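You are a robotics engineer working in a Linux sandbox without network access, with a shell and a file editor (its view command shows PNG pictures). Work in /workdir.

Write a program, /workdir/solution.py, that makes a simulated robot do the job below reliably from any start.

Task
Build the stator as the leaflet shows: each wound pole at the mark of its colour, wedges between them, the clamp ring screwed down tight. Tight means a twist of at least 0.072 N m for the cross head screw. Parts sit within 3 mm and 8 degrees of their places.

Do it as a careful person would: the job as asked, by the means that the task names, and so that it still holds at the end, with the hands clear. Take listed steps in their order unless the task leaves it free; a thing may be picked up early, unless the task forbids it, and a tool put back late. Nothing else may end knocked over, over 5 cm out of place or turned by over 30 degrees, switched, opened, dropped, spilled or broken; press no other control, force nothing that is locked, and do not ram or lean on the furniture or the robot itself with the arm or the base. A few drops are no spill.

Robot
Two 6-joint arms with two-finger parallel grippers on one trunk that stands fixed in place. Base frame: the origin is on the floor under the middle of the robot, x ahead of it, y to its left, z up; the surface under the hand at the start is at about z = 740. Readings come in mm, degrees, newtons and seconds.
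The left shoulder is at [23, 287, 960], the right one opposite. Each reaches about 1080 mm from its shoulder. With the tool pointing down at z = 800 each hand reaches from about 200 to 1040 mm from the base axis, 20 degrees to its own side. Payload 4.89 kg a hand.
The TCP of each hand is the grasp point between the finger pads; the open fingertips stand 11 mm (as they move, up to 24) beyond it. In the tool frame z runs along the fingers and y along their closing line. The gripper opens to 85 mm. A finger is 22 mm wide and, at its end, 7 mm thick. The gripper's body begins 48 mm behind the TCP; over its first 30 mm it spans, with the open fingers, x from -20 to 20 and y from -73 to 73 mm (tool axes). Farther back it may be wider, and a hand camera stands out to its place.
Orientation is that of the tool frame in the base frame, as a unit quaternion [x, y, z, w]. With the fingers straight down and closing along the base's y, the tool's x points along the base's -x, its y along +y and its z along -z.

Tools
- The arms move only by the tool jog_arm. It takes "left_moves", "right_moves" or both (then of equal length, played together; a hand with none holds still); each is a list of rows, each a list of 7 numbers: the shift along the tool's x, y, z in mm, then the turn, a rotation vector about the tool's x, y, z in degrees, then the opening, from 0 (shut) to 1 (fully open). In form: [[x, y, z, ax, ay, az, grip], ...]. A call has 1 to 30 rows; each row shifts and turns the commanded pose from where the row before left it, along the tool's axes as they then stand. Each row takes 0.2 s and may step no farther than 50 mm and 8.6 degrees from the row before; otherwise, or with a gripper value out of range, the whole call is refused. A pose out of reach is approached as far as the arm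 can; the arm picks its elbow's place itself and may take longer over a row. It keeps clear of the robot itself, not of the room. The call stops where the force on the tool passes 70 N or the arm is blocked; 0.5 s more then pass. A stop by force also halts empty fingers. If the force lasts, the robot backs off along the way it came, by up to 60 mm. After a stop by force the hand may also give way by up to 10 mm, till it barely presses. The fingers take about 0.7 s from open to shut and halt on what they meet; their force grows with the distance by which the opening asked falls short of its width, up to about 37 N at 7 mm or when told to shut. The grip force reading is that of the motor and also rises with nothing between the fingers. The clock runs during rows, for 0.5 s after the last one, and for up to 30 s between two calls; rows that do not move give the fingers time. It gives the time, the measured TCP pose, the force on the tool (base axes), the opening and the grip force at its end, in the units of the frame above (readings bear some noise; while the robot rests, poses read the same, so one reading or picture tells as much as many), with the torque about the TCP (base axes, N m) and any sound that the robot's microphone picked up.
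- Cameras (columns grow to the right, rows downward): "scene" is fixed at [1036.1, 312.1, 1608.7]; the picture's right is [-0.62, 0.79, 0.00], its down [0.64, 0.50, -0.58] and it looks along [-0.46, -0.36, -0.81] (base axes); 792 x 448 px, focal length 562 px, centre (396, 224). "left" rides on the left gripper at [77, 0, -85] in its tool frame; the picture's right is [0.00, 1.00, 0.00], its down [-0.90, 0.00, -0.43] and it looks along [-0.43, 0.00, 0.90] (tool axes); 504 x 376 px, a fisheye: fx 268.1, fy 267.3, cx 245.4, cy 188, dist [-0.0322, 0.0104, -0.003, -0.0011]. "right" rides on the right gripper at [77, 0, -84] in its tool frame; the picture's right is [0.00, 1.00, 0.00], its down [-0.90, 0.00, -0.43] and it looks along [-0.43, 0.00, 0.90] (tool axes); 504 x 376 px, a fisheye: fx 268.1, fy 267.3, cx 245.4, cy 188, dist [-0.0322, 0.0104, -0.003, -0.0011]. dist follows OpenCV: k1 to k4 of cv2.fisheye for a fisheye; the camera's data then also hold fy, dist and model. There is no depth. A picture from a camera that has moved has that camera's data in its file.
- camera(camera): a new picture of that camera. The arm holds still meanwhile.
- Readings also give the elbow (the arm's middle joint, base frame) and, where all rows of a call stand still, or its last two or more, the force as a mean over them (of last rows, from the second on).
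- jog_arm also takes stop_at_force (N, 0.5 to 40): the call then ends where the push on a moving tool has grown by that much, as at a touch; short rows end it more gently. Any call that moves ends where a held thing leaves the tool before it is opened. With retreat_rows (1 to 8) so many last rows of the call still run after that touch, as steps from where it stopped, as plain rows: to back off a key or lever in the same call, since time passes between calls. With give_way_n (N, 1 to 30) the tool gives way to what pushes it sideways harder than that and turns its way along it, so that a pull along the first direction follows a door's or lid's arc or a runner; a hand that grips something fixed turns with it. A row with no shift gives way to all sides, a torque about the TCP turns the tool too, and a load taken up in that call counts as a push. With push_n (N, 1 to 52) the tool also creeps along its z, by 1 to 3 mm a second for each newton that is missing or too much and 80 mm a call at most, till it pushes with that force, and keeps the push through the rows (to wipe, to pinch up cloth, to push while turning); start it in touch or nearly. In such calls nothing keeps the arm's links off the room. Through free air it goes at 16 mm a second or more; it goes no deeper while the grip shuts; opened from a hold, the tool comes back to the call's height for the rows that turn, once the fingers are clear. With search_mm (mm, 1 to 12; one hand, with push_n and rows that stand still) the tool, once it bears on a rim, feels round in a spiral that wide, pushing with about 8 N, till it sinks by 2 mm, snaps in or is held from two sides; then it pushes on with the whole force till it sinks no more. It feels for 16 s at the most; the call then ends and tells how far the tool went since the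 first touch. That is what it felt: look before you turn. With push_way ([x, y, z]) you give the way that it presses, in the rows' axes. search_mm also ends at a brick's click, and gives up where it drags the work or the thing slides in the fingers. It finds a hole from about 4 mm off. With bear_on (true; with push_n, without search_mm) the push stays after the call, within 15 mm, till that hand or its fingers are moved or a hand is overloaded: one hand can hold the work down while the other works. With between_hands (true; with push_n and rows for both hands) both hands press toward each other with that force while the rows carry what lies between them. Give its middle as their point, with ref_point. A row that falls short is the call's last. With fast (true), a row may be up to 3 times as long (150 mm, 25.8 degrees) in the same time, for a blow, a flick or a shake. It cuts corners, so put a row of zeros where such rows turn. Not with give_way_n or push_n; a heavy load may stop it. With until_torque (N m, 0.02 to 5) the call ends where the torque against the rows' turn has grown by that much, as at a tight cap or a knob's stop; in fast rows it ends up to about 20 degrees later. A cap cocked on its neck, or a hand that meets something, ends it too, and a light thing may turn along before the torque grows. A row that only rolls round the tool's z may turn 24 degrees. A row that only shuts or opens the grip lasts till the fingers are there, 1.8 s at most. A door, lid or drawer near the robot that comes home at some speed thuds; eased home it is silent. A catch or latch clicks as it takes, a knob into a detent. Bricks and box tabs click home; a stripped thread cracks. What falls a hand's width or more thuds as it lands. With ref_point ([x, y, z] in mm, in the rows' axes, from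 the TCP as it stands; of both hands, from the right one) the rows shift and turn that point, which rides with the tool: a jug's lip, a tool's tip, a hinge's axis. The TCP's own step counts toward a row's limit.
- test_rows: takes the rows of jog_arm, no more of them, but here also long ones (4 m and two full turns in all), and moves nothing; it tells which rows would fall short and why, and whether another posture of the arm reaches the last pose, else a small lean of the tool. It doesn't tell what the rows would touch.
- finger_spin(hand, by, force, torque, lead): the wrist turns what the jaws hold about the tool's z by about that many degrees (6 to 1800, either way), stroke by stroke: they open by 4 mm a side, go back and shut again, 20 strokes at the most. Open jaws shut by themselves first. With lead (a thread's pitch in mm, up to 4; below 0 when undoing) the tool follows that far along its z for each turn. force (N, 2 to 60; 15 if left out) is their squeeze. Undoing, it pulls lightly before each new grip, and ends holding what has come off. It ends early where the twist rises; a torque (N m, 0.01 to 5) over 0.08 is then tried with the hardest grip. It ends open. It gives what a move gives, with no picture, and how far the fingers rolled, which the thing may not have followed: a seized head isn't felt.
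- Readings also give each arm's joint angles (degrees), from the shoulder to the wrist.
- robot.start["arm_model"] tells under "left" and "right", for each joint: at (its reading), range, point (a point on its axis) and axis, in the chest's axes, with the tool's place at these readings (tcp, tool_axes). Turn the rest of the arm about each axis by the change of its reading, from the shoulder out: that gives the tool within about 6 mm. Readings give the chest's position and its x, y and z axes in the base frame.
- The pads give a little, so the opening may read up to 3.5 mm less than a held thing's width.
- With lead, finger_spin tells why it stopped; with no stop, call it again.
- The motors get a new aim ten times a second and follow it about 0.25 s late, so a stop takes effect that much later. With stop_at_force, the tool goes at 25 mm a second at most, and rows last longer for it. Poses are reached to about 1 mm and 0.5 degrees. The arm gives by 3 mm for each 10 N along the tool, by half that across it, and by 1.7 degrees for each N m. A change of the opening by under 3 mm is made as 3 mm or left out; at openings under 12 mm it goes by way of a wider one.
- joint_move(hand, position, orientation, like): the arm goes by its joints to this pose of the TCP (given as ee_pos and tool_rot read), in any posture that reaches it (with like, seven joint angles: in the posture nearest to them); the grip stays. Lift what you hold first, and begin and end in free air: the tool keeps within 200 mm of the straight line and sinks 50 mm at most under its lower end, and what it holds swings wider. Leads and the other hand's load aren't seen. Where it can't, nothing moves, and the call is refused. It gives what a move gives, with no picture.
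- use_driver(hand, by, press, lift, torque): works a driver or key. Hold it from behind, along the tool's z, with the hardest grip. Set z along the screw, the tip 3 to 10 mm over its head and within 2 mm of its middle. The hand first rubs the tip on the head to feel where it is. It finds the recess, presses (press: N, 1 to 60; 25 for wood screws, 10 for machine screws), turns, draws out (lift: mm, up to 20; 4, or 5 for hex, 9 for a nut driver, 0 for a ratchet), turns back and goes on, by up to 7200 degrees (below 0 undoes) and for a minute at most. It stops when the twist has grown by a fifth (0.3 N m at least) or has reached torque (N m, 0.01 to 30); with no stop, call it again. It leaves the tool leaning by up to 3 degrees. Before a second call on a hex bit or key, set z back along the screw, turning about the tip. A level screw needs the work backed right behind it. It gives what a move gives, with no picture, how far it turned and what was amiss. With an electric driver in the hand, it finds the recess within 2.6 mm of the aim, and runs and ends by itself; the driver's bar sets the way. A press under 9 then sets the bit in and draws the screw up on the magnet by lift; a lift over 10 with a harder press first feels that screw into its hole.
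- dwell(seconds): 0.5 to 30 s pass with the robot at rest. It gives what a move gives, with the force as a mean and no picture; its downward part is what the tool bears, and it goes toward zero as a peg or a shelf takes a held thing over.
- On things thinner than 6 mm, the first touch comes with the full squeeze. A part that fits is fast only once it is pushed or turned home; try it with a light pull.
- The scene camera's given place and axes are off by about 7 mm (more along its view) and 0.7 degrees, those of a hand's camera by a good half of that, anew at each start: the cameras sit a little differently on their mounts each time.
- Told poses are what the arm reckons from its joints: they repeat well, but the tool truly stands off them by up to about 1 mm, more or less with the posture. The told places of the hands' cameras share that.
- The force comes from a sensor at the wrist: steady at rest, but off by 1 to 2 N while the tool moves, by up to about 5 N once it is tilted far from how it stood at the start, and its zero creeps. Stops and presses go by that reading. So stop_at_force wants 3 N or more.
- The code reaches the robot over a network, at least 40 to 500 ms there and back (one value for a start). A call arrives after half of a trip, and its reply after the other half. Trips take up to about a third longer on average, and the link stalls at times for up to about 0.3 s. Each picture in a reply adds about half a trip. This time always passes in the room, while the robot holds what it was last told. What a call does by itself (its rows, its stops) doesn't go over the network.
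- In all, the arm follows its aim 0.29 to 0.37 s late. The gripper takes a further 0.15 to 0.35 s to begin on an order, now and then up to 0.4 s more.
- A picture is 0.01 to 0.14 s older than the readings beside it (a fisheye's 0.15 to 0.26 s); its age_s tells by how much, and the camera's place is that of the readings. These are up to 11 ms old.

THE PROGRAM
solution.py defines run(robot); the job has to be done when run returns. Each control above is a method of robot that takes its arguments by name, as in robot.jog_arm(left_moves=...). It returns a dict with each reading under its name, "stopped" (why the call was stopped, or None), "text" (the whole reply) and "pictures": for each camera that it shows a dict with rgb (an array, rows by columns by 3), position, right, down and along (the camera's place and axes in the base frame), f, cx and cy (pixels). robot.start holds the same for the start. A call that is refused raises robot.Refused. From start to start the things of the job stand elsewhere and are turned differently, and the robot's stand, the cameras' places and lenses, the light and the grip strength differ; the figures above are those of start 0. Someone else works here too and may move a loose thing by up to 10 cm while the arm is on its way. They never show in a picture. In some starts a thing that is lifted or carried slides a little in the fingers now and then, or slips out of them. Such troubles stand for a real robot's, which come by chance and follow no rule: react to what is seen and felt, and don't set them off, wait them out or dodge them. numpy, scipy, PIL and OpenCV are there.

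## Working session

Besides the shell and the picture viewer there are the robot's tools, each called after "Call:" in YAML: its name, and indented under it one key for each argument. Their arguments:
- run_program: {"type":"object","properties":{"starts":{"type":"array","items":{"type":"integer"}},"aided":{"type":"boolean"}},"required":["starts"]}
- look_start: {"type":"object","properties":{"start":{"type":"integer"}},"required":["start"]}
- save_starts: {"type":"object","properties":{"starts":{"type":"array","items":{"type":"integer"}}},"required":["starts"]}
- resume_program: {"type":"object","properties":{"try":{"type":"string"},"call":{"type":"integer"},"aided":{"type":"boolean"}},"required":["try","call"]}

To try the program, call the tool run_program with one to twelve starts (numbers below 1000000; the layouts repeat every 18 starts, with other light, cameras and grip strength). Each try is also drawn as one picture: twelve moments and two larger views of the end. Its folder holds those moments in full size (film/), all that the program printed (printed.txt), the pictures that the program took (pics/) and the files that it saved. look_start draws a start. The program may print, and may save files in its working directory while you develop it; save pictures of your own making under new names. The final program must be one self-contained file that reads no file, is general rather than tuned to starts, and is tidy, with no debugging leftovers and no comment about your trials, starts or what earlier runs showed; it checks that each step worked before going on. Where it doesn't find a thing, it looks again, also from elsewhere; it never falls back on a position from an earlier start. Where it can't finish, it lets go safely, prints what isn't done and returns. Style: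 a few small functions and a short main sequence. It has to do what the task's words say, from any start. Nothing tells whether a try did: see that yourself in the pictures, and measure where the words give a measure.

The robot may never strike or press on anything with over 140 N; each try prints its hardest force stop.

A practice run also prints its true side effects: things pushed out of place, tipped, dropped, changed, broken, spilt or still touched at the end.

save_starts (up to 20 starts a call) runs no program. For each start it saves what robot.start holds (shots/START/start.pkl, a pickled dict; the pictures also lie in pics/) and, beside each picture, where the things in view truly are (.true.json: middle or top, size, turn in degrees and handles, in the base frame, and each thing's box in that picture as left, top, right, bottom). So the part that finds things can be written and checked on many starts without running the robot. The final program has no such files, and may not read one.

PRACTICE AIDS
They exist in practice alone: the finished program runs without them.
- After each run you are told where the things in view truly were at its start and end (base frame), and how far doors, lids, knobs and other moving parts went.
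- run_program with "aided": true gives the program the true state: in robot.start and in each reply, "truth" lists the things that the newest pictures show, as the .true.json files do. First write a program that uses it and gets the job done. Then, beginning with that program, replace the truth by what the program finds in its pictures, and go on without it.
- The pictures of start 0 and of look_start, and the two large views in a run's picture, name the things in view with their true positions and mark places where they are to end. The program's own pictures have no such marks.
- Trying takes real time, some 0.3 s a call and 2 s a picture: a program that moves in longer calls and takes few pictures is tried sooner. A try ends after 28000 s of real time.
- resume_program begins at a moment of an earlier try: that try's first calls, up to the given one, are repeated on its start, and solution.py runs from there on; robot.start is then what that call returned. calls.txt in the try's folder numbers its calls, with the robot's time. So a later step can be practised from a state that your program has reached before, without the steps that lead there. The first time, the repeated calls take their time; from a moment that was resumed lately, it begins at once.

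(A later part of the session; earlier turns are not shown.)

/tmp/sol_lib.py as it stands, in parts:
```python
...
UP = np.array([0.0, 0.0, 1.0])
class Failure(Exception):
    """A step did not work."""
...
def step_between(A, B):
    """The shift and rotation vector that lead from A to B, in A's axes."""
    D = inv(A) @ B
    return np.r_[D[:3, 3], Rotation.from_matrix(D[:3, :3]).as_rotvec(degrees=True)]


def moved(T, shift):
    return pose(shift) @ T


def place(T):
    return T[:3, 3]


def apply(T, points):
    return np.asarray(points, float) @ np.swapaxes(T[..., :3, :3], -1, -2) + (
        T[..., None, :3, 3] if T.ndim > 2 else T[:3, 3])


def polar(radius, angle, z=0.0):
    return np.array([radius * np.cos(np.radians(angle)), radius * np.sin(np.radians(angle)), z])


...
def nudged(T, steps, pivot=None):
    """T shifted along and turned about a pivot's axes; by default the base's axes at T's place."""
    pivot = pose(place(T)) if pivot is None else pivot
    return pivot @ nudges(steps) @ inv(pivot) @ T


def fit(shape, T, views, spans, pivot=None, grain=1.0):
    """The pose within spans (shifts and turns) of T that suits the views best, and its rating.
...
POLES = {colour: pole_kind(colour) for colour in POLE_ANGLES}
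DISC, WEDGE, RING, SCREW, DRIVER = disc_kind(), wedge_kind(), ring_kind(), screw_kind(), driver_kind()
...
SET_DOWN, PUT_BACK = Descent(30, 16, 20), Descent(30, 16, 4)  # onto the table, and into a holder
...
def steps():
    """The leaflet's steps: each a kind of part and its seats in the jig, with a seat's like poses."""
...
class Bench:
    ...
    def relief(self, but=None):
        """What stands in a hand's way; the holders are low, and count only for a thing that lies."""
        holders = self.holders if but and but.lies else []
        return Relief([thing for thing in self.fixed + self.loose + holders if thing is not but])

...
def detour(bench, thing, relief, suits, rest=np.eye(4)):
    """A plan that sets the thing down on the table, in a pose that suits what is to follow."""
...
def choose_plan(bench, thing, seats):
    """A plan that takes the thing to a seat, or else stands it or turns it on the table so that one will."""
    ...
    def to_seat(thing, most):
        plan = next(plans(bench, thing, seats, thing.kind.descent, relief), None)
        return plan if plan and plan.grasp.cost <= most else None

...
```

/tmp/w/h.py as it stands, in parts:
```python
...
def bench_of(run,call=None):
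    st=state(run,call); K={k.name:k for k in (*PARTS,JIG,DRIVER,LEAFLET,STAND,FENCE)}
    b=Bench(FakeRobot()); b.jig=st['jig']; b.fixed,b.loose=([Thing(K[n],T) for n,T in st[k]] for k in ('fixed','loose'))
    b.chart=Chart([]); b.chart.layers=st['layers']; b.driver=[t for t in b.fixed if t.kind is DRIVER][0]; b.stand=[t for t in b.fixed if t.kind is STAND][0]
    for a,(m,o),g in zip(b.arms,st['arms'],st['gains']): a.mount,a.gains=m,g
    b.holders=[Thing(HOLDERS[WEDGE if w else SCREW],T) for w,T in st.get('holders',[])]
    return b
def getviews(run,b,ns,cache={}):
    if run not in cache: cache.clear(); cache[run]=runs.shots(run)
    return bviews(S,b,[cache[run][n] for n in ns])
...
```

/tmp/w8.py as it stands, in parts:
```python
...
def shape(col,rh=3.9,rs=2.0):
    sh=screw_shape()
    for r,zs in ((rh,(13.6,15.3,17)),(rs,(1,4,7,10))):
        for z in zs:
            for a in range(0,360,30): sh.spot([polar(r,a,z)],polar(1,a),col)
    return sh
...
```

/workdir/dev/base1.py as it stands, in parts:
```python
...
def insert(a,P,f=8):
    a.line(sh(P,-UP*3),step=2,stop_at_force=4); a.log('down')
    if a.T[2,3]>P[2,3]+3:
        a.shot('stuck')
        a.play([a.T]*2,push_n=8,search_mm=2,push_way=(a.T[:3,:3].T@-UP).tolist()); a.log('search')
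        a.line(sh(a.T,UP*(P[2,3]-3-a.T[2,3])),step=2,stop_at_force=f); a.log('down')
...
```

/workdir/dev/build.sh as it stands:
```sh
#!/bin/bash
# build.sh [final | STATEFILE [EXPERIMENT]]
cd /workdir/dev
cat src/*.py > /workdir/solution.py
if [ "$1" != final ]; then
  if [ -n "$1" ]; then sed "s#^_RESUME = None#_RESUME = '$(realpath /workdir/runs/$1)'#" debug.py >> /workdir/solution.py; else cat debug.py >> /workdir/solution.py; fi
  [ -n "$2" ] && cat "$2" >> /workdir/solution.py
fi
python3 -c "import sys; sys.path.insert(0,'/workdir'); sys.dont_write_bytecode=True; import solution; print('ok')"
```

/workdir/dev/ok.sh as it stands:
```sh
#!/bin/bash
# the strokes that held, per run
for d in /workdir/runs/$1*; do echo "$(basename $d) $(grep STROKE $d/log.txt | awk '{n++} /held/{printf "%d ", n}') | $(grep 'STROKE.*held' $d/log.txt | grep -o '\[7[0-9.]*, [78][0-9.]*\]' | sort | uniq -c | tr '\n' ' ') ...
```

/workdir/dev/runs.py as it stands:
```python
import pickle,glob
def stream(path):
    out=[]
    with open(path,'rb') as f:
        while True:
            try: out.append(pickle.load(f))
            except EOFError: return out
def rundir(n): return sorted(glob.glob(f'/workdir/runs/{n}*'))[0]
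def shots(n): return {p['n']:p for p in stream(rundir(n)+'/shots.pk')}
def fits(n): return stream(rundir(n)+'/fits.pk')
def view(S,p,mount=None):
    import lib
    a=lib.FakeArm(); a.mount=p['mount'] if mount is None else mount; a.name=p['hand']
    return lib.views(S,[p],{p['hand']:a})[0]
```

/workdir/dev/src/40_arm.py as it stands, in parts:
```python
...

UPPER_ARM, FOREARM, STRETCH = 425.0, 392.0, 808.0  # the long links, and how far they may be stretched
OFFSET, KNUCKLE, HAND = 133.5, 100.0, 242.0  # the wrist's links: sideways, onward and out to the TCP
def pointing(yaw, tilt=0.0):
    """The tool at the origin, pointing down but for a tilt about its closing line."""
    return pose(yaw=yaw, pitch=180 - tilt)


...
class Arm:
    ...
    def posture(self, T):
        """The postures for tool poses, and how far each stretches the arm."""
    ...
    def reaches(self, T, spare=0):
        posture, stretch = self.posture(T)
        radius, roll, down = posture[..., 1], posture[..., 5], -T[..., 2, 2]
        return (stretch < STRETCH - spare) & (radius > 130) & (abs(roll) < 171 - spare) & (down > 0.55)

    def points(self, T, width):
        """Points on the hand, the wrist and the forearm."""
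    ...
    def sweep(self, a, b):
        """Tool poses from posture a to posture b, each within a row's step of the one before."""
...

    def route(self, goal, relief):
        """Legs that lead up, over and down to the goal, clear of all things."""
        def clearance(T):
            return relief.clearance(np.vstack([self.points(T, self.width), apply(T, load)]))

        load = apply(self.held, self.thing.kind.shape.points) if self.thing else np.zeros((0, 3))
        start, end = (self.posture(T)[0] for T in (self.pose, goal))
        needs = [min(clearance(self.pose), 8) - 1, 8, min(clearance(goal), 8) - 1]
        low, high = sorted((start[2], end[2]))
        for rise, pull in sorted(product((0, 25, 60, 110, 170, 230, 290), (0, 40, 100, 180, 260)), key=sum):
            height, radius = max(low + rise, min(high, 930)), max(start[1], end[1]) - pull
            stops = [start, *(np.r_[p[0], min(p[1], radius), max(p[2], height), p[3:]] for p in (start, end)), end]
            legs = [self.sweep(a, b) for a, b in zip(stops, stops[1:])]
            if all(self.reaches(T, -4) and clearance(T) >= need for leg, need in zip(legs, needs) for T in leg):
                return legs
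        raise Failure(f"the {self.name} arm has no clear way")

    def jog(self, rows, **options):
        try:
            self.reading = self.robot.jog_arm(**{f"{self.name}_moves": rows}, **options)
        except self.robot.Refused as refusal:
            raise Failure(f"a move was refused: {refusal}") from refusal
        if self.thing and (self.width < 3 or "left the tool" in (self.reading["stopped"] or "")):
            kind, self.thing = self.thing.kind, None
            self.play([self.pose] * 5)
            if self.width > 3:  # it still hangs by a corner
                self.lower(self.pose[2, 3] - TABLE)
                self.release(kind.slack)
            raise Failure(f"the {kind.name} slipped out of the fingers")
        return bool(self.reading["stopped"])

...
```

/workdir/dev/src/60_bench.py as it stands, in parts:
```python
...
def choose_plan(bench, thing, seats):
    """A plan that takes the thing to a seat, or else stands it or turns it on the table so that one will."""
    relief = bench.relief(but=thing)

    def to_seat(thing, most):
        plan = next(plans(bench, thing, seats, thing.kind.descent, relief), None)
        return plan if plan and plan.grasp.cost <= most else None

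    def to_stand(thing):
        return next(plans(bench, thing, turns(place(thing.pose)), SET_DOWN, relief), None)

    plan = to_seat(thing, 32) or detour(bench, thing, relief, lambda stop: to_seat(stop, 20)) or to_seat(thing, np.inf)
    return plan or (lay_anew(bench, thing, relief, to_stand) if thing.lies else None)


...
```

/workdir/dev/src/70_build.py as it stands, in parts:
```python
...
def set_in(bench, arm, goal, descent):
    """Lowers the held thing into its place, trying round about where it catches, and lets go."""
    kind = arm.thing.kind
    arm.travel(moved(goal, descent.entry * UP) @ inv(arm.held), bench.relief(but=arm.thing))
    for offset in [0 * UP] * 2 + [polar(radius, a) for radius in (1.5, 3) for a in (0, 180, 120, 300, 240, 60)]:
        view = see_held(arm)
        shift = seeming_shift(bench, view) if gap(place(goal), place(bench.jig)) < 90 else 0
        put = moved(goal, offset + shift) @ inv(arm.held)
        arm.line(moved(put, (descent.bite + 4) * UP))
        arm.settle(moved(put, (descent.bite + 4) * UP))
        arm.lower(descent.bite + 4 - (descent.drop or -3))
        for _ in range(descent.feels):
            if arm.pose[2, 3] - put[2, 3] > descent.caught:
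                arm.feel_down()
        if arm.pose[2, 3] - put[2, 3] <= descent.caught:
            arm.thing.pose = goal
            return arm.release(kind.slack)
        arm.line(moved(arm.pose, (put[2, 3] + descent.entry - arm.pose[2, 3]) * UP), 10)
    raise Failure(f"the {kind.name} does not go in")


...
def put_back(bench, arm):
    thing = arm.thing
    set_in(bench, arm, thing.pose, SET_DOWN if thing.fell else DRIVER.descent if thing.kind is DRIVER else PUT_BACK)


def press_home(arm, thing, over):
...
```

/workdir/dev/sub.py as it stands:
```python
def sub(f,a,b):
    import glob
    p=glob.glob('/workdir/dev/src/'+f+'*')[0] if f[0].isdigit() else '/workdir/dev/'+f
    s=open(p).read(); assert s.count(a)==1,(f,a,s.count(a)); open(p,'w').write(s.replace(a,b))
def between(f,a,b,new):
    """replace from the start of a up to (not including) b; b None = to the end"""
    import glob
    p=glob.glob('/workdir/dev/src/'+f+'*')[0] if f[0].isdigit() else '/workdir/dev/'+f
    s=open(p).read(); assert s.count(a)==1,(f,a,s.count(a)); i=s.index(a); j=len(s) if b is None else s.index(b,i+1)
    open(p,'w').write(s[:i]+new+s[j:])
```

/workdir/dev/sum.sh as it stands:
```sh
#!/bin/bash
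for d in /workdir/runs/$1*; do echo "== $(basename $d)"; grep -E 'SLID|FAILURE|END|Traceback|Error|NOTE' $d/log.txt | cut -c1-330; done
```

View /tmp/m.png

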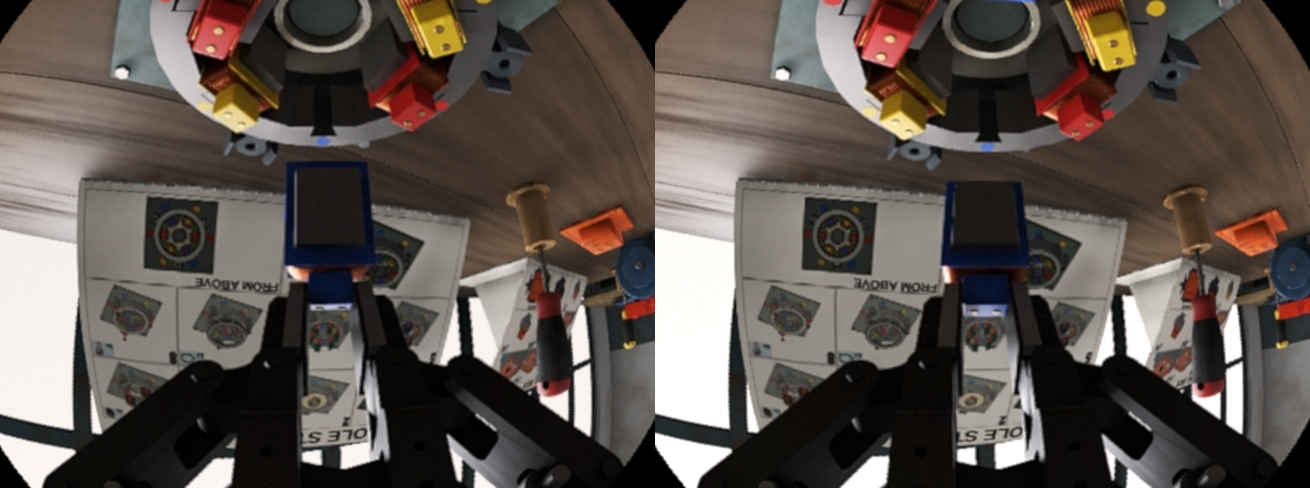

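```bash
cd /workdir/dev; cat > /tmp/w/ws.py <<'E'
import sys; sys.path.insert(0,'/tmp/w')
from h import *
def trial(run, only=None):
    b=bench_of(run); F=[f for f in runs.fits(run) if 'see_held' in f['who'] and 'pole' in f['name']]
    for k in range(0,len(F),3):
        f=F[k]
        if only and f['pics'][0] not in only: continue
        v=getviews(run,b,f['pics'])[0]; kind=POLES[f['name'].split()[0]]; pads=f['pivot']; exp=f['T']
        T,best=fit(kind.shape,exp,[v],(1.5,1.5,0,0,0,0),pads)
        centred = nudged(exp, step_between(pads, T @ inv(exp) @ pads) * (0, 1, 0, 1, 0, 0), pads)
        out=[f'{best:.2f}']
        for spans in (*kind.slides,(0,0,2,0,24,0)):
            t0=time.process_time(); R,s=fit(kind.shape,centred,[v],spans,pads)
            out.append(f"{s:.2f} {np.round(step_between(np.eye(4), inv(pads)@R@inv(exp)@pads)[[0,2,4]],1).tolist()}")
        print(run,f['pics'],f['name'],' | '.join(out),f'{time.process_time()-t0:.1f}s')
for r in sys.argv[1:]: trial(r)
E
OMP_NUM_THREADS=1 python3 /tmp/w/ws.py 054_start8108 054_start8106 054_start8110 054_start8113 054_start8114
```

```text
054_start8108 [16] red pole 0.65 | 0.63 [0.0, 0.2, -0.3] | 0.63 [0.2, -0.2, -0.1] | 0.63 [0.0, 0.2, -0.1] 0.0s
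054_start8108 [18] red pole 0.57 | 0.55 [-0.0, 2.9, -1.0] | 0.56 [1.4, 0.9, -0.1] | 0.56 [-0.0, 2.9, -0.7] 0.0s
054_start8108 [20] yellow pole 0.62 | 0.60 [-0.0, -0.5, 0.7] | 0.60 [-0.4, 0.2, 0.3] | 0.60 [-0.0, -0.6, 0.7] 0.0s
054_start8108 [22] yellow pole 0.42 | 0.42 [0.0, -1.2, 0.0] | 0.44 [-3.1, 1.9, -2.0] | 0.42 [0.0, -1.2, 0.0] 0.0s
054_start8108 [24] blue pole 0.55 | 0.55 [-0.0, -0.5, 1.0] | 0.56 [-1.2, 1.2, 0.1] | 0.55 [-0.0, -0.5, 1.0] 0.0s
054_start8108 [26] blue pole 0.49 | 0.49 [0.0, -2.1, 7.3] | 0.51 [-2.4, -0.0, -1.6] | 0.50 [0.0, -2.0, 7.5] 0.0s
054_start8108 [27] blue pole 0.26 | 0.34 [0.0, -0.4, 7.5] | 0.33 [-0.2, -0.4, 7.4] | 0.33 [0.0, 1.5, -17.8] 0.0s
054_start8106 [15] red pole 0.58 | 0.56 [-0.0, 0.8, -1.0] | 0.58 [1.6, -1.4, -0.1] | 0.57 [-0.0, 0.8, -1.0] 0.0s
054_start8106 [17] red pole 0.54 | 0.52 [-0.0, 3.8, -1.8] | 0.53 [1.0, 2.5, -1.0] | 0.52 [-0.0, 3.2, -1.7] 0.0s
054_start8106 [19] yellow pole 0.63 | 0.62 [-0.0, -1.3, 0.4] | 0.62 [-0.6, -0.4, -0.0] | 0.62 [0.0, -1.3, 0.7] 0.0s
054_start8106 [21] yellow pole 0.62 | 0.65 [-0.0, 0.4, 1.0] | 0.67 [-2.5, 2.8, -0.5] | 0.65 [-0.0, 0.4, 1.0] 0.0s
054_start8106 [23] blue pole 0.58 | 0.55 [-0.0, -1.9, 2.5] | 0.58 [-2.7, 0.8, 0.6] | 0.53 [-0.0, -1.9, 2.5] 0.0s
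054_start8106 [25] blue pole 0.60 | 0.61 [0.0, 1.0, 0.1] | 0.61 [1.2, 0.4, 1.1] | 0.61 [0.0, 1.0, 0.1] 0.0s
054_start8110 [15] red pole 0.58 | 0.59 [0.0, -1.7, -0.6] | 0.59 [-1.3, 0.1, -1.4] | 0.59 [0.0, -1.7, -0.6] 0.0s
054_start8110 [17] red pole 0.57 | 0.57 [-0.0, 0.6, -1.3] | 0.57 [0.9, -0.8, -0.7] | 0.58 [-0.0, 0.6, -1.3] 0.0s
054_start8110 [19] yellow pole 0.45 | 0.45 [0.0, 0.6, -0.4] | 0.45 [-0.4, 1.3, -0.9] | 0.46 [0.0, 0.6, -0.6] 0.0s
054_start8110 [21] yellow pole 0.58 | 0.58 [-0.0, -0.1, -0.7] | 0.59 [-2.0, 1.7, -2.0] | 0.58 [-0.0, -0.1, -0.7] 0.0s
054_start8110 [23] blue pole 0.54 | 0.52 [0.0, -0.7, 1.8] | 0.56 [-2.0, 1.8, -0.4] | 0.52 [0.0, -0.7, 1.8] 0.0s
054_start8110 [25] blue pole 0.63 | 0.64 [0.0, 0.3, 0.6] | 0.64 [1.0, -0.3, 1.8] | 0.64 [0.0, 0.3, 0.6] 0.0s
054_start8113 [15] red pole 0.67 | 0.66 [0.0, 0.2, 0.3] | 0.66 [-0.1, 0.3, 0.1] | 0.66 [0.0, 0.2, 0.3] 0.0s
054_start8113 [17] red pole 0.63 | 0.62 [0.0, -0.9, 0.5] | 0.62 [-0.3, -0.5, 0.4] | 0.62 [-0.0, -0.9, 0.7] 0.0s
054_start8113 [19] yellow pole 0.72 | 0.73 [-0.0, 0.2, 0.1] | 0.73 [0.1, 0.2, 0.3] | 0.73 [-0.0, 0.1, 0.1] 0.0s
054_start8113 [21] yellow pole 0.61 | 0.60 [0.0, -0.7, 0.6] | 0.62 [-1.4, 1.1, -0.4] | 0.60 [0.0, -0.7, 0.7] 0.0s
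054_start8113 [23] blue pole 0.58 | 0.61 [0.0, 1.7, -1.5] | 0.61 [-0.1, 1.8, -1.6] | 0.61 [0.0, 1.7, -1.5] 0.0s
054_start8113 [25] blue pole 0.62 | 0.63 [-0.0, -0.3, -1.1] | 0.64 [3.7, -1.6, 5.5] | 0.64 [-0.0, -0.3, -1.1] 0.0s
054_start8113 [27] blue pole 0.56 | 0.60 [0.0, -2.5, -0.1] | 0.61 [1.1, -4.6, 0.4] | 0.60 [0.0, -2.6, -0.4] 0.0s
054_start8114 [15] red pole 0.65 | 0.65 [0.0, 1.2, -0.3] | 0.65 [0.4, 0.8, -0.1] | 0.65 [-0.0, 1.2, -0.1] 0.0s
054_start8114 [17] red pole 0.67 | 0.64 [0.0, 2.8, -1.1] | 0.67 [1.6, 0.5, -0.0] | 0.65 [0.0, 2.8, -1.0] 0.0s
054_start8114 [19] yellow pole 0.52 | 0.51 [0.0, 0.4, 0.4] | 0.52 [-1.0, 1.7, -0.4] | 0.52 [0.0, 0.4, 0.4] 0.0s
054_start8114 [22] yellow pole 0.45 | 0.46 [0.0, 1.4, -0.1] | 0.46 [-0.6, 2.0, -0.5] | 0.46 [0.0, 1.4, -0.1] 0.0s
054_start8114 [24] blue pole 0.57 | 0.57 [-0.0, 1.2, -1.8] | 0.58 [3.1, -0.1, 2.8] | 0.57 [-0.0, 1.2, -1.8] 0.0s
054_start8114 [26] blue pole 0.50 | 0.47 [0.0, 0.7, -3.0] | 0.50 [4.7, -0.5, 2.3] | 0.47 [0.0, 0.4, -3.6] 0.0s
054_start8114 [28] blue pole 0.49 | 0.52 [0.0, 1.9, -0.5] | 0.52 [-1.0, 3.4, -1.0] | 0.52 [0.0, 1.9, -0.5] 0.0s
```

```bash
cd /workdir/dev; sed -i 's/(0,0,2,0,24,0)/(5,0,7,0,24,0)/' /tmp/w/ws.py; OMP_NUM_THREADS=1 python3 /tmp/w/ws.py 054_start8108 054_start8106 054_start8113 054_start8114 054_start8105
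```

```text
054_start8108 [16] red pole 0.65 | 0.63 [0.0, 0.2, -0.3] | 0.63 [0.2, -0.2, -0.1] | 0.63 [-1.2, 2.0, -0.7] 0.0s
054_start8108 [18] red pole 0.57 | 0.55 [-0.0, 2.9, -1.0] | 0.56 [1.4, 0.9, -0.1] | 0.56 [1.4, 0.9, -0.1] 0.0s
054_start8108 [20] yellow pole 0.62 | 0.60 [-0.0, -0.5, 0.7] | 0.60 [-0.4, 0.2, 0.3] | 0.61 [-0.1, -0.5, 0.6] 0.0s
054_start8108 [22] yellow pole 0.42 | 0.42 [0.0, -1.2, 0.0] | 0.44 [-3.1, 1.9, -2.0] | 0.44 [-2.0, 0.8, -1.4] 0.1s
054_start8108 [24] blue pole 0.55 | 0.55 [-0.0, -0.5, 1.0] | 0.56 [-1.2, 1.2, 0.1] | 0.56 [-1.2, 1.2, 0.3] 0.0s
054_start8108 [26] blue pole 0.49 | 0.49 [0.0, -2.1, 7.3] | 0.51 [-2.4, -0.0, -1.6] | 0.52 [5.0, -2.7, 9.5] 0.1s
054_start8108 [27] blue pole 0.26 | 0.34 [0.0, -0.4, 7.5] | 0.33 [-0.2, -0.4, 7.4] | 0.38 [5.8, 0.7, -13.6] 0.1s
054_start8106 [15] red pole 0.58 | 0.56 [-0.0, 0.8, -1.0] | 0.58 [1.6, -1.4, -0.1] | 0.58 [1.5, -1.5, -0.1] 0.0s
054_start8106 [17] red pole 0.54 | 0.52 [-0.0, 3.8, -1.8] | 0.53 [1.0, 2.5, -1.0] | 0.53 [1.0, 2.5, -0.7] 0.0s
054_start8106 [19] yellow pole 0.63 | 0.62 [-0.0, -1.3, 0.4] | 0.62 [-0.6, -0.4, -0.0] | 0.63 [-0.6, -0.4, -0.0] 0.0s
054_start8106 [21] yellow pole 0.62 | 0.65 [-0.0, 0.4, 1.0] | 0.67 [-2.5, 2.8, -0.5] | 0.67 [-2.5, 2.8, -0.5] 0.1s
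054_start8106 [23] blue pole 0.58 | 0.55 [-0.0, -1.9, 2.5] | 0.58 [-2.7, 0.8, 0.6] | 0.56 [-2.7, 0.8, 0.5] 0.1s
054_start8106 [25] blue pole 0.60 | 0.61 [0.0, 1.0, 0.1] | 0.61 [1.2, 0.4, 1.1] | 0.62 [1.2, 0.4, 1.1] 0.1s
054_start8113 [15] red pole 0.67 | 0.66 [0.0, 0.2, 0.3] | 0.66 [-0.1, 0.3, 0.1] | 0.66 [-0.1, 0.4, -0.0] 0.0s
054_start8113 [17] red pole 0.63 | 0.62 [0.0, -0.9, 0.5] | 0.62 [-0.3, -0.5, 0.4] | 0.63 [-1.4, 1.0, -0.4] 0.0s
054_start8113 [19] yellow pole 0.72 | 0.73 [-0.0, 0.2, 0.1] | 0.73 [0.1, 0.2, 0.3] | 0.73 [0.4, -0.3, 0.4] 0.0s
054_start8113 [21] yellow pole 0.61 | 0.60 [0.0, -0.7, 0.6] | 0.62 [-1.4, 1.1, -0.4] | 0.62 [-1.4, 1.1, -0.4] 0.0s
054_start8113 [23] blue pole 0.58 | 0.61 [0.0, 1.7, -1.5] | 0.61 [-0.1, 1.8, -1.6] | 0.61 [0.1, 1.6, -1.4] 0.0s
054_start8113 [25] blue pole 0.62 | 0.63 [-0.0, -0.3, -1.1] | 0.64 [3.7, -1.6, 5.5] | 0.65 [4.9, -1.9, 7.0] 0.1s
054_start8113 [27] blue pole 0.56 | 0.60 [0.0, -2.5, -0.1] | 0.61 [1.1, -4.6, 0.4] | 0.61 [1.3, -4.9, 0.4] 0.0s
054_start8114 [15] red pole 0.65 | 0.65 [0.0, 1.2, -0.3] | 0.65 [0.4, 0.8, -0.1] | 0.66 [0.3, 0.8, 0.0] 0.0s
054_start8114 [17] red pole 0.67 | 0.64 [0.0, 2.8, -1.1] | 0.67 [1.6, 0.5, -0.0] | 0.67 [2.0, -0.4, 0.0] 0.0s
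054_start8114 [19] yellow pole 0.52 | 0.51 [0.0, 0.4, 0.4] | 0.52 [-1.0, 1.7, -0.4] | 0.52 [-0.9, 1.4, -0.3] 0.0s
054_start8114 [22] yellow pole 0.45 | 0.46 [0.0, 1.4, -0.1] | 0.46 [-0.6, 2.0, -0.5] | 0.46 [-0.6, 2.0, -0.5] 0.0s
054_start8114 [24] blue pole 0.57 | 0.57 [-0.0, 1.2, -1.8] | 0.58 [3.1, -0.1, 2.8] | 0.58 [2.7, 0.1, 2.5] 0.1s
054_start8114 [26] blue pole 0.50 | 0.47 [0.0, 0.7, -3.0] | 0.50 [4.7, -0.5, 2.3] | 0.55 [5.9, -1.0, 3.8] 0.1s
054_start8114 [28] blue pole 0.49 | 0.52 [0.0, 1.9, -0.5] | 0.52 [-1.0, 3.4, -1.0] | 0.52 [-1.0, 3.4, -1.0] 0.0s
054_start8105 [25] red pole 0.59 | 0.58 [-0.0, 1.3, -1.1] | 0.58 [1.1, -0.5, -0.1] | 0.57 [1.3, -0.8, 0.0] 0.0s
054_start8105 [37] red pole 0.50 | 0.53 [0.0, 1.2, -1.7] | 0.54 [-1.6, 2.4, 0.2] | 0.55 [-1.6, 2.4, 0.2] 0.0s
054_start8105 [42] red pole 0.65 | 0.71 [-0.0, -1.9, 3.7] | 0.71 [0.2, -1.9, 4.0] | 0.71 [0.2, -1.9, 4.0] 0.1s
```

```bash
cd /workdir/dev; python3 - <<'E'
from sub import sub, between
between('40', '    def route(self, goal, relief):', '    def jog(self', '''    def route(self, goal, relief):
        """Legs that lead up, over and down to the goal, clear of all things."""
        def clearance(T):
            return relief.clearance(np.vstack([self.points(T, self.width), apply(T, load)]))

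        load = apply(self.held, self.thing.kind.shape.points) if self.thing else np.zeros((0, 3))
        (start, end), stretches = self.posture(np.array([self.pose, goal]))
        needs = [min(clearance(self.pose), 8) - 1, 8, min(clearance(goal), 8) - 1]
        (low, high), most = sorted((start[2], end[2])), max(STRETCH + 4, stretches[0])
        for rise, pull in sorted(product((0, 25, 60, 110, 170, 230, 290), (0, 40, 100, 180, 260)), key=sum):
            height, radius = max(low + rise, min(high, 930)), max(start[1] - pull, end[1] - pull, NEAREST)
            stops = [start, *(np.r_[p[0], min(p[1], radius), max(p[2], height), p[3:]] for p in (start, end)), end]
            legs = [self.sweep(a, b) for a, b in zip(stops, stops[1:])]
            if all(self.posture(T)[1] < most and clearance(T) >= need for leg, need in zip(legs, needs) for T in leg):
                return legs
        raise Failure(f"the {self.name} arm has no clear way")

''')
sub('40', "UPPER_ARM, FOREARM, STRETCH = 425.0, 392.0, 808.0  # the long links, and how far they may be stretched",
"UPPER_ARM, FOREARM = 425.0, 392.0\nNEAREST, STRETCH = 130.0, 808.0  # how far these two links may be folded and stretched")
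sub('40', "(radius > 130)", "(radius > NEAREST)")
sub('60', '''    plan = to_seat(thing, 32) or detour(bench, thing, relief, lambda stop: to_seat(stop, 20)) or to_seat(thing, np.inf)
''', '''    def to_stop(most):
        return detour(bench, thing, relief, lambda stop: to_seat(stop, most))

    plan = to_seat(thing, 32) or to_stop(20) or to_stop(30) or to_seat(thing, np.inf)
''')
sub('70', '''    for offset in [0 * UP] * 2 + [polar(radius, a) for radius in (1.5, 3) for a in (0, 180, 120, 300, 240, 60)]:
''', '''    around = [polar(radius, a) for radius in (1.5, 3) for a in (0, 180, 120, 300, 240, 60)]
    for offset in [0 * UP] if descent.feels else [0 * UP, 0 * UP, *around]:
''')
sub('70', '''    thing = arm.thing
    set_in(bench, arm, thing.pose, SET_DOWN if thing.fell else DRIVER.descent if thing.kind is DRIVER else PUT_BACK)
''', '''    thing = arm.thing
    into_holder = DRIVER.descent if thing.kind is DRIVER else PUT_BACK
    set_in(bench, arm, thing.pose, into_holder if thing.kind.stands and not thing.fell else SET_DOWN)
''')
E
./build.sh; cat > /tmp/w/t1.py <<'E'
import sys; sys.path.insert(0,'/tmp/w')
from h import *
b=bench_of('054_start8108',184)
kind=POLES['blue']; seats=[b.jig@T for k,ss in steps() if k is kind for s in ss for T in s]
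seats=[s for s in seats if not any(t.kind is kind and norm(place(t.pose)-place(s))<5 for t in b.fixed)]
th=[t for t in b.loose if t.kind is kind][0]; t0=time.process_time()
p=choose_plan(b,th,seats); print(p.arm.name,p.grasp.cost,place(p.goal),time.process_time()-t0)
th.pose=p.goal; p=choose_plan(b,th,seats); print(p.arm.name,p.grasp.cost,place(p.goal),time.process_time()-t0)
for run,n in (('054_start8105','right'),('054_start8108','left')):
    b=bench_of(run); m=runs.stream(runs.rundir(run)+'/moves.pk')[-1]; a=[a for a in b.arms if a.name==n][0]; a.reading=m['r']
    legs=a.route(moved(pointing(0), (350, -400 * a.side, 1150)), b.relief()); print([len(l) for l in legs], np.round(place(legs[0][-1])) if legs[0] else None)
E
OMP_NUM_THREADS=1 python3 /tmp/w/t1.py; grep STATE ../runs/054_start8108/log.txt ../runs/054_start8105/log.txt
```

```text
ok
left 15 [ 672.33832141 -141.9272891   740.        ] 0.9488087590000001
right 27 [900.9536937  -69.09843399 750.        ] 0.9694387929999999
[2, 11, 0] [ 406. -138.  930.]
[3, 25, 0] [942. -44. 930.]
../runs/054_start8108/log.txt:[36 62s] STATE disc
../runs/054_start8108/log.txt:[62 134s] STATE red pole
../runs/054_start8108/log.txt:[85 168s] STATE red pole
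../runs/054_start8108/log.txt:[109 206s] STATE yellow pole
../runs/054_start8108/log.txt:[134 253s] STATE yellow pole
../runs/054_start8108/log.txt:[157 296s] STATE blue pole
../runs/054_start8108/log.txt:[180 338s] STATE blue pole
../runs/054_start8105/log.txt:[36 68s] STATE disc
../runs/054_start8105/log.txt:[71 159s] STATE disc
../runs/054_start8105/log.txt:[91 220s] STATE red pole
../runs/054_start8105/log.txt:[111 254s] STATE red pole
../runs/054_start8105/log.txt:[147 339s] STATE red pole
../runs/054_start8105/log.txt:[174 416s] STATE red pole
../runs/054_start8105/log.txt:[190 474s] STATE red pole
```

```bash
cd /workdir/dev; ./sum.sh 054 | grep -v 'no clear way'; ./ok.sh 054; touch NODRIVER; ./build.sh 054_start8108/state180.pkl; sed -n '/^\[3[6-9] /,/^\[5[0-9] /p' ../runs/054_start8105/log.txt | cut -c1-220 | head -40
```

```text
== 054_start8105
[45 113s] FAILURE the fingers did not get round the disc
[121 271s] SLID red pole travel/jog tool [10.0, -34.7, 70.4] base [-23.2, -27.4, -70.5] tilt 0 -> 0 at [751.0, -115.0, 778.0] w 0.0
[122 272s] FAILURE the red pole slipped out of the fingers
[185 466s] NOTE seen slid red pole [3.8, 0.4, -1.7, 0.0, -3.7, -0.0]
[191 476s] FAILURE too many tries failed
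[191 476s] END 324 MB
== 054_start8106
[141 285s] NOTE seen slid yellow pole [-2.0, 0.1, 2.8, -0.0, -0.5, -0.0]
[274 521s] NOTE seen slid wedge [-1.2, 1.1, -4.2, -2.1, -0.0, -0.0]
[1206 2058s] END 305 MB
== 054_start8108
[198 388s] SLID blue pole feel_down/jog tool [-4.0, 0.5, 1.2] base [2.9, 2.3, 2.0] tilt 1 -> 10 at [906.0, -68.0, 816.0] w 16.1
[199 406s] SLID blue pole feel_down/jog tool [-2.3, 0.7, 0.9] base [1.5, 1.8, 1.0] tilt 10 -> 17 at [907.0, -68.0, 817.0] w 16.1
[201 407s] NOTE seen slid blue pole [-7.5, 1.6, 0.6, -0.0, 7.5, -0.0]
[205 424s] SLID blue pole feel_down/jog tool [-5.3, -1.0, 0.7] base [3.7, 1.0, 3.8] tilt 17 -> 36 at [920.0, -62.0, 814.0] w 16.1
[206 435s] SLID blue pole feel_down/jog tool [-6.0, 0.2, 0.6] base [2.9, 1.7, 5.0] tilt 36 -> 60 at [937.0, -49.0, 797.0] w 16.1
[213 445s] FAILURE the blue pole does not sit in its place
[213 445s] FAILURE too many tries failed
[213 445s] END 300 MB
== 054_start8110
[117 228s] SLID yellow pole lower/jog tool [-0.1, -0.3, 3.9] base [-0.0, -0.3, -3.9] tilt 1 -> 0 at [639.0, -152.0, 778.0] w 12.0
[920 1726s] END 290 MB
== 054_start8113
[187 338s] SLID blue pole travel/jog tool [-0.2, -0.9, 3.8] base [0.2, -0.9, -3.8] tilt 0 -> 0 at [578.0, -265.0, 845.0] w 11.9
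[189 339s] NOTE seen slid blue pole [0.6, 0.1, -2.5, 0.1, -0.0, -0.0]
[426 704s] FAILURE the driver slipped out of the fingers
[1026 1782s] END 326 MB
== 054_start8114
[946 1732s] END 306 MB
054_start8105  | 
054_start8106 26 27 52 53 79 81 82  |       4 [780.0, 798.0] 
054_start8108  | 
054_start8110 13 14 27 28 41 42  |       4 [780.0, 798.0] 
054_start8113 14 15 28 29 43 44  |       4 [780.0, 798.0] 
054_start8114 13 14 27 28 41 42  |       4 [780.0, 798.0] 
ok
[36 68s] CAL [710.2, -113.6, 740.0] 0.15 {'right': [-0.67, -1.6, -2.75, -0.47, -0.08, -0.16, 1.04, 0.98, 0.99], 'left': [-3.79, -0.9, 6.2, 0.01, 0.1, 0.35, 1.02, 0.98, 1.0]}
[36 68s] FIT sightings/locate disc pic [6, 8] 0.60->0.84 d [-0.3, 2.5, 0.0, 0.0, 0.0, 0.0] at [881.7, -193.5, 740.0] 0 
[36 68s] FIT sightings/locate disc pic [10, 3] 0.34->0.35 d [-1.1, -4.6, 0.0, 0.0, 0.0, 0.0] at [880.9, -384.6, 740.0] 0 
[36 68s] FIT sightings/locate disc pic [0, 3] 0.31->0.34 d [4.3, 1.8, 0.0, 0.0, 0.0, 0.0] at [914.3, 193.8, 740.0] 0 
[36 68s] FIT sightings/locate disc pic [7, 6] 0.35->0.40 d [-5.6, -4.5, 0.0, 0.0, 0.0, 0.0] at [672.4, -396.5, 740.0] 0 
[36 68s] FIT sightings/locate red pole pic [11, 9] 0.16->0.58 d [-5.4, -0.6, 0.0, 0.0, 0.0, -74.3] at [840.6, -68.6, 740.0] -74 
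[36 68s] FIT sightings/locate red pole pic [7, 11] 0.32->0.50 d [-1.9, -0.9, 0.0, 0.0, 0.0, -5.1] at [788.1, 55.1, 740.0] -5 
[36 68s] FIT locate/fits_lying red pole pic [0] -0.02->0.32 d [57.2, 38.5, 0.0, 0.0, -0.0, -94.6] at [1173.7, -105.5, 754.5] 57 
[36 68s] FIT locate/fits_lying red pole pic [3, 0] 0.00->0.31 d [48.0, -50.3, 0.0, -0.0, -0.0, 86.8] at [1164.5, -154.3, 757.4] -3 
[36 68s] FIT locate/fits_lying red pole pic [3, 0] -0.00->0.31 d [56.3, -48.5, 0.0, -0.0, 0.0, 95.5] at [1172.8, -152.5, 754.5] -113 
[36 68s] FIT sightings/locate yellow pole pic [11, 7] 0.14->0.43 d [-4.6, 1.2, 0.0, 0.0, 0.0, -83.9] at [905.4, 69.2, 740.0] -84 
[36 68s] FIT sightings/locate yellow pole pic [9, 8] 0.13->0.39 d [-7.2, 1.0, 0.0, -0.0, -0.0, -109.0] at [918.8, -75.0, 740.0] -109 
[36 68s] FIT sightings/locate blue pole pic [7, 8] 0.14->0.47 d [-5.0, 2.2, 0.0, -0.0, -0.0, -99.3] at [981.0, 26.2, 740.0] -99 
[36 68s] FIT sightings/locate blue pole pic [8, 7] 0.17->0.39 d [-6.6, 1.7, 0.0, -0.0, -0.0, -92.9] at [1019.4, -66.3, 740.0] -93 
[36 68s] FIT sightings/locate blue pole pic [7, 8] 0.04->0.30 d [13.4, 13.4, 0.0, -0.0, -0.0, -107.7] at [975.4, 21.4, 740.0] -108 
[36 68s] FIT sightings/locate wedge pic [8, 6] 0.21->0.54 d [-8.5, 7.4, 0.0, 0.0, 0.0, -52.5] at [441.5, 11.4, 744.0] -53 
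[36 68s] FIT sightings/locate wedge pic [10, 6] 0.21->0.57 d [-1.2, 3.2, 0.0, 0.0, 0.0, -88.8] at [548.8, 7.2, 744.0] -89 
[36 68s] FIT sightings/locate wedge pic [8, 6] 0.28->0.53 d [-0.3, 3.7, 0.0, 0.0, 0.0, -89.1] at [497.7, 7.7, 744.0] -89 
[36 68s] FIT sightings/locate wedge pic [6, 5] 0.29->0.50 d [0.0, 0.3, 0.0, 0.0, 0.0, -88.1] at [450.0, -43.7, 744.0] -88 
[36 68s] FIT sightings/locate wedge pic [9, 8] 0.27->0.57 d [1.8, 0.3, 0.0, 0.0, 0.0, -88.1] at [499.8, -43.7, 744.0] -88 
[36 68s] FIT sightings/locate wedge pic [10, 9] 0.26->0.61 d [0.1, 0.2, 0.0, 0.0, 0.0, -89.0] at [550.1, -43.8, 744.0] -89 
[36 68s] FIT sightings/locate wedge pic [8, 6] 0.07->0.33 d [-12.2, 8.3, -0.0, 0.0, 0.0, 174.4] at [461.8, 0.3, 744.0] 174 
[36 68s] FIT sightings/locate wedge pic [8, 6] 0.16->0.42 d [14.1, 13.0, 0.0, 0.0, 0.0, 93.0] at [488.1, -43.0, 744.0] 93 
[36 68s] FIT sightings/locate wedge pic [9, 8] 0.12->0.37 d [-11.9, 6.3, 0.0, 0.0, 0.0, 58.0] at [510.1, -49.7, 744.0] 58 
[36 68s] FIT sightings/locate clamp ring pic [9, 11] 0.46->0.73 d [-0.2, 2.0, 0.0, 0.0, 0.0, 60.1] at [493.8, -202.0, 740.0] 60 
[36 68s] FIT sightings/locate screw pic [6, 8] 0.16->0.30 d [-2.9, 0.4, 0.0, 0.0, 0.0, 0.0] at [483.1, 76.4, 744.0] 0 
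[36 68s] FIT sightings/locate driver pic [0, 1] 0.26->0.44 d [-3.1, -3.8, 0.0, 0.0, 0.0, 0.0] at [1002.9, -179.8, 746.0] 0 
[36 68s] STATE disc
[36 68s] PLAN disc [882.0, -193.0, 740.0] ('right', 0.0, [710.0, -114.0, 748.0], [6.0, 742.0, 768.0, 0.0, 0.0, 114.0])
[36 68s] PLAN disc [882.0, -193.0, 740.0] ('right', 0.0, [710.0, -114.0, 748.0], [6.0, 742.0, 768.0, 0.0, 0.0, 114.0])
[37 100s]   mv fingers/jog r 1  [684.2, -86.7, 908.2] F [0.0, -0.2, 0.6] Mz -0.02 w 57.4  
[38 102s]   mv travel/jog r 6  [881.4, -194.1, 907.7] F [-0.5, 0.2, 0.5] Mz -0.02 w 57.4  
[39 104s]   mv travel/jog r 3  [883.4, -194.2, 817.7] F [0.6, -0.3, 0.7] Mz 0.0 w 57.4  
[40 104s] FIT bring/approach disc pic [12] 0.66->0.85 d [0.5, -1.1, 0.0, 0.0, 0.0, 0.0] at [882.2, -194.6, 740.0] 0 | true insulatin d[-1.2, -1.4, 0.0] yaw -129.0 tilt 0 z [740.0, 758.0]
[40 104s] PLAN disc [882.0, -195.0, 740.0] ('right', 0.0, [710.0, -114.0, 748.0], [6.0, 742.0, 768.0, 0.0, 0.0, 114.0])
[41 105s]   mv take/jog r 2  [881.9, -194.1, 792.2] F [0.2, -0.2, 0.4] Mz 0.0 w 57.4  
[42 108s]   mv take/jog r 9 {'stop_at_force': 5} [882.5, -194.8, 768.1] F [-0.1, -0.5, 0.2] Mz -0.01 w 57.4  
[43 110s]   mv fingers/jog r 1  [882.5, -194.8, 768.1] F [0.1, -1.0, 0.2] Mz -0.01 w 0.0  
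[44 112s]   mv fingers/jog r 1  [882.5, -194.8, 768.1] F [0.4, -0.2, 0.4] Mz -0.01 w 57.4  
[45 113s]   mv take/jog r 3  [882.2, -195.1, 818.8] F [-0.1, -0.5, 0.5] Mz -0.03 w 57.4  
```

Call:
resume_program:
  try: "054_start8108"
  call: 213
  aided: true

```text
start 8108: the program ran to its end; ended at 907 s after 277 calls; force stops 0; side effects: none; picture: runs/055_start8108/film.png
truly, at the start (base frame, mm): insulating disc middle [920.0, 74.0, 749.0], turned -99.0 degrees; red wound pole middle [811.0, 83.0, 768.0], turned 4.0 degrees; yellow wound pole middle [828.0, 157.0, 768.0], turned -175.0 degrees; blue wound pole middle [867.0, 252.0, 768.0], turned -95.0 degrees; red wound pole middle [727.0, -56.0, 768.0], turned 20.0 degrees; yellow wound pole middle [765.0, 150.0, 768.0], turned 42.0 degrees; blue wound pole middle [660.0, 103.0, 768.0], turned 81.0 degrees; slot wedge middle [745.0, -250.0, 771.0], turned 0.0 degrees; slot wedge middle [745.0, -300.0, 771.0], turned 0.0 degrees; slot wedge middle [745.0, -350.0, 771.0], turned 0.0 degrees; slot wedge middle [795.0, -250.0, 771.0], turned 0.0 degrees; slot wedge middle [795.0, -300.0, 771.0], turned 0.0 degrees; slot wedge middle [795.0, -350.0, 771.0], turned 0.0 degrees; clamp ring middle [919.0, -361.0, 745.0], turned 170.0 degrees
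truly, at the end (base frame, mm): insulating disc middle [865.0, -90.0, 757.0], turned -98.0 degrees; red wound pole middle [865.0, -131.0, 778.0], turned -90.0 degrees; yellow wound pole middle [828.0, -68.0, 778.0], turned 150.0 degrees; blue wound pole middle [901.0, -69.0, 778.0], turned 30.0 degrees; red wound pole middle [865.0, -48.0, 778.0], turned 90.0 degrees; yellow wound pole middle [902.0, -111.0, 778.0], turned -29.0 degrees; blue wound pole middle [828.0, -111.0, 778.0], turned -150.0 degrees; slot wedge middle [843.0, -52.0, 777.0], turned 120.0 degrees; slot wedge middle [887.0, -128.0, 777.0], turned -58.0 degrees; slot wedge middle [887.0, -52.0, 777.0], turned 59.0 degrees; slot wedge middle [909.0, -90.0, 777.0], turned 0.0 degrees; slot wedge middle [843.0, -129.0, 777.0], turned -120.0 degrees; slot wedge middle [820.0, -90.0, 777.0], turned 180.0 degrees; clamp ring middle [861.0, -98.0, 793.0], turned 150.0 degrees
Looking again: the blue pole is not where it was.
The stator is built and its screws are tight.
```

```bash
cd /workdir/dev; rm NODRIVER; ./build.sh
```

```text
ok
```

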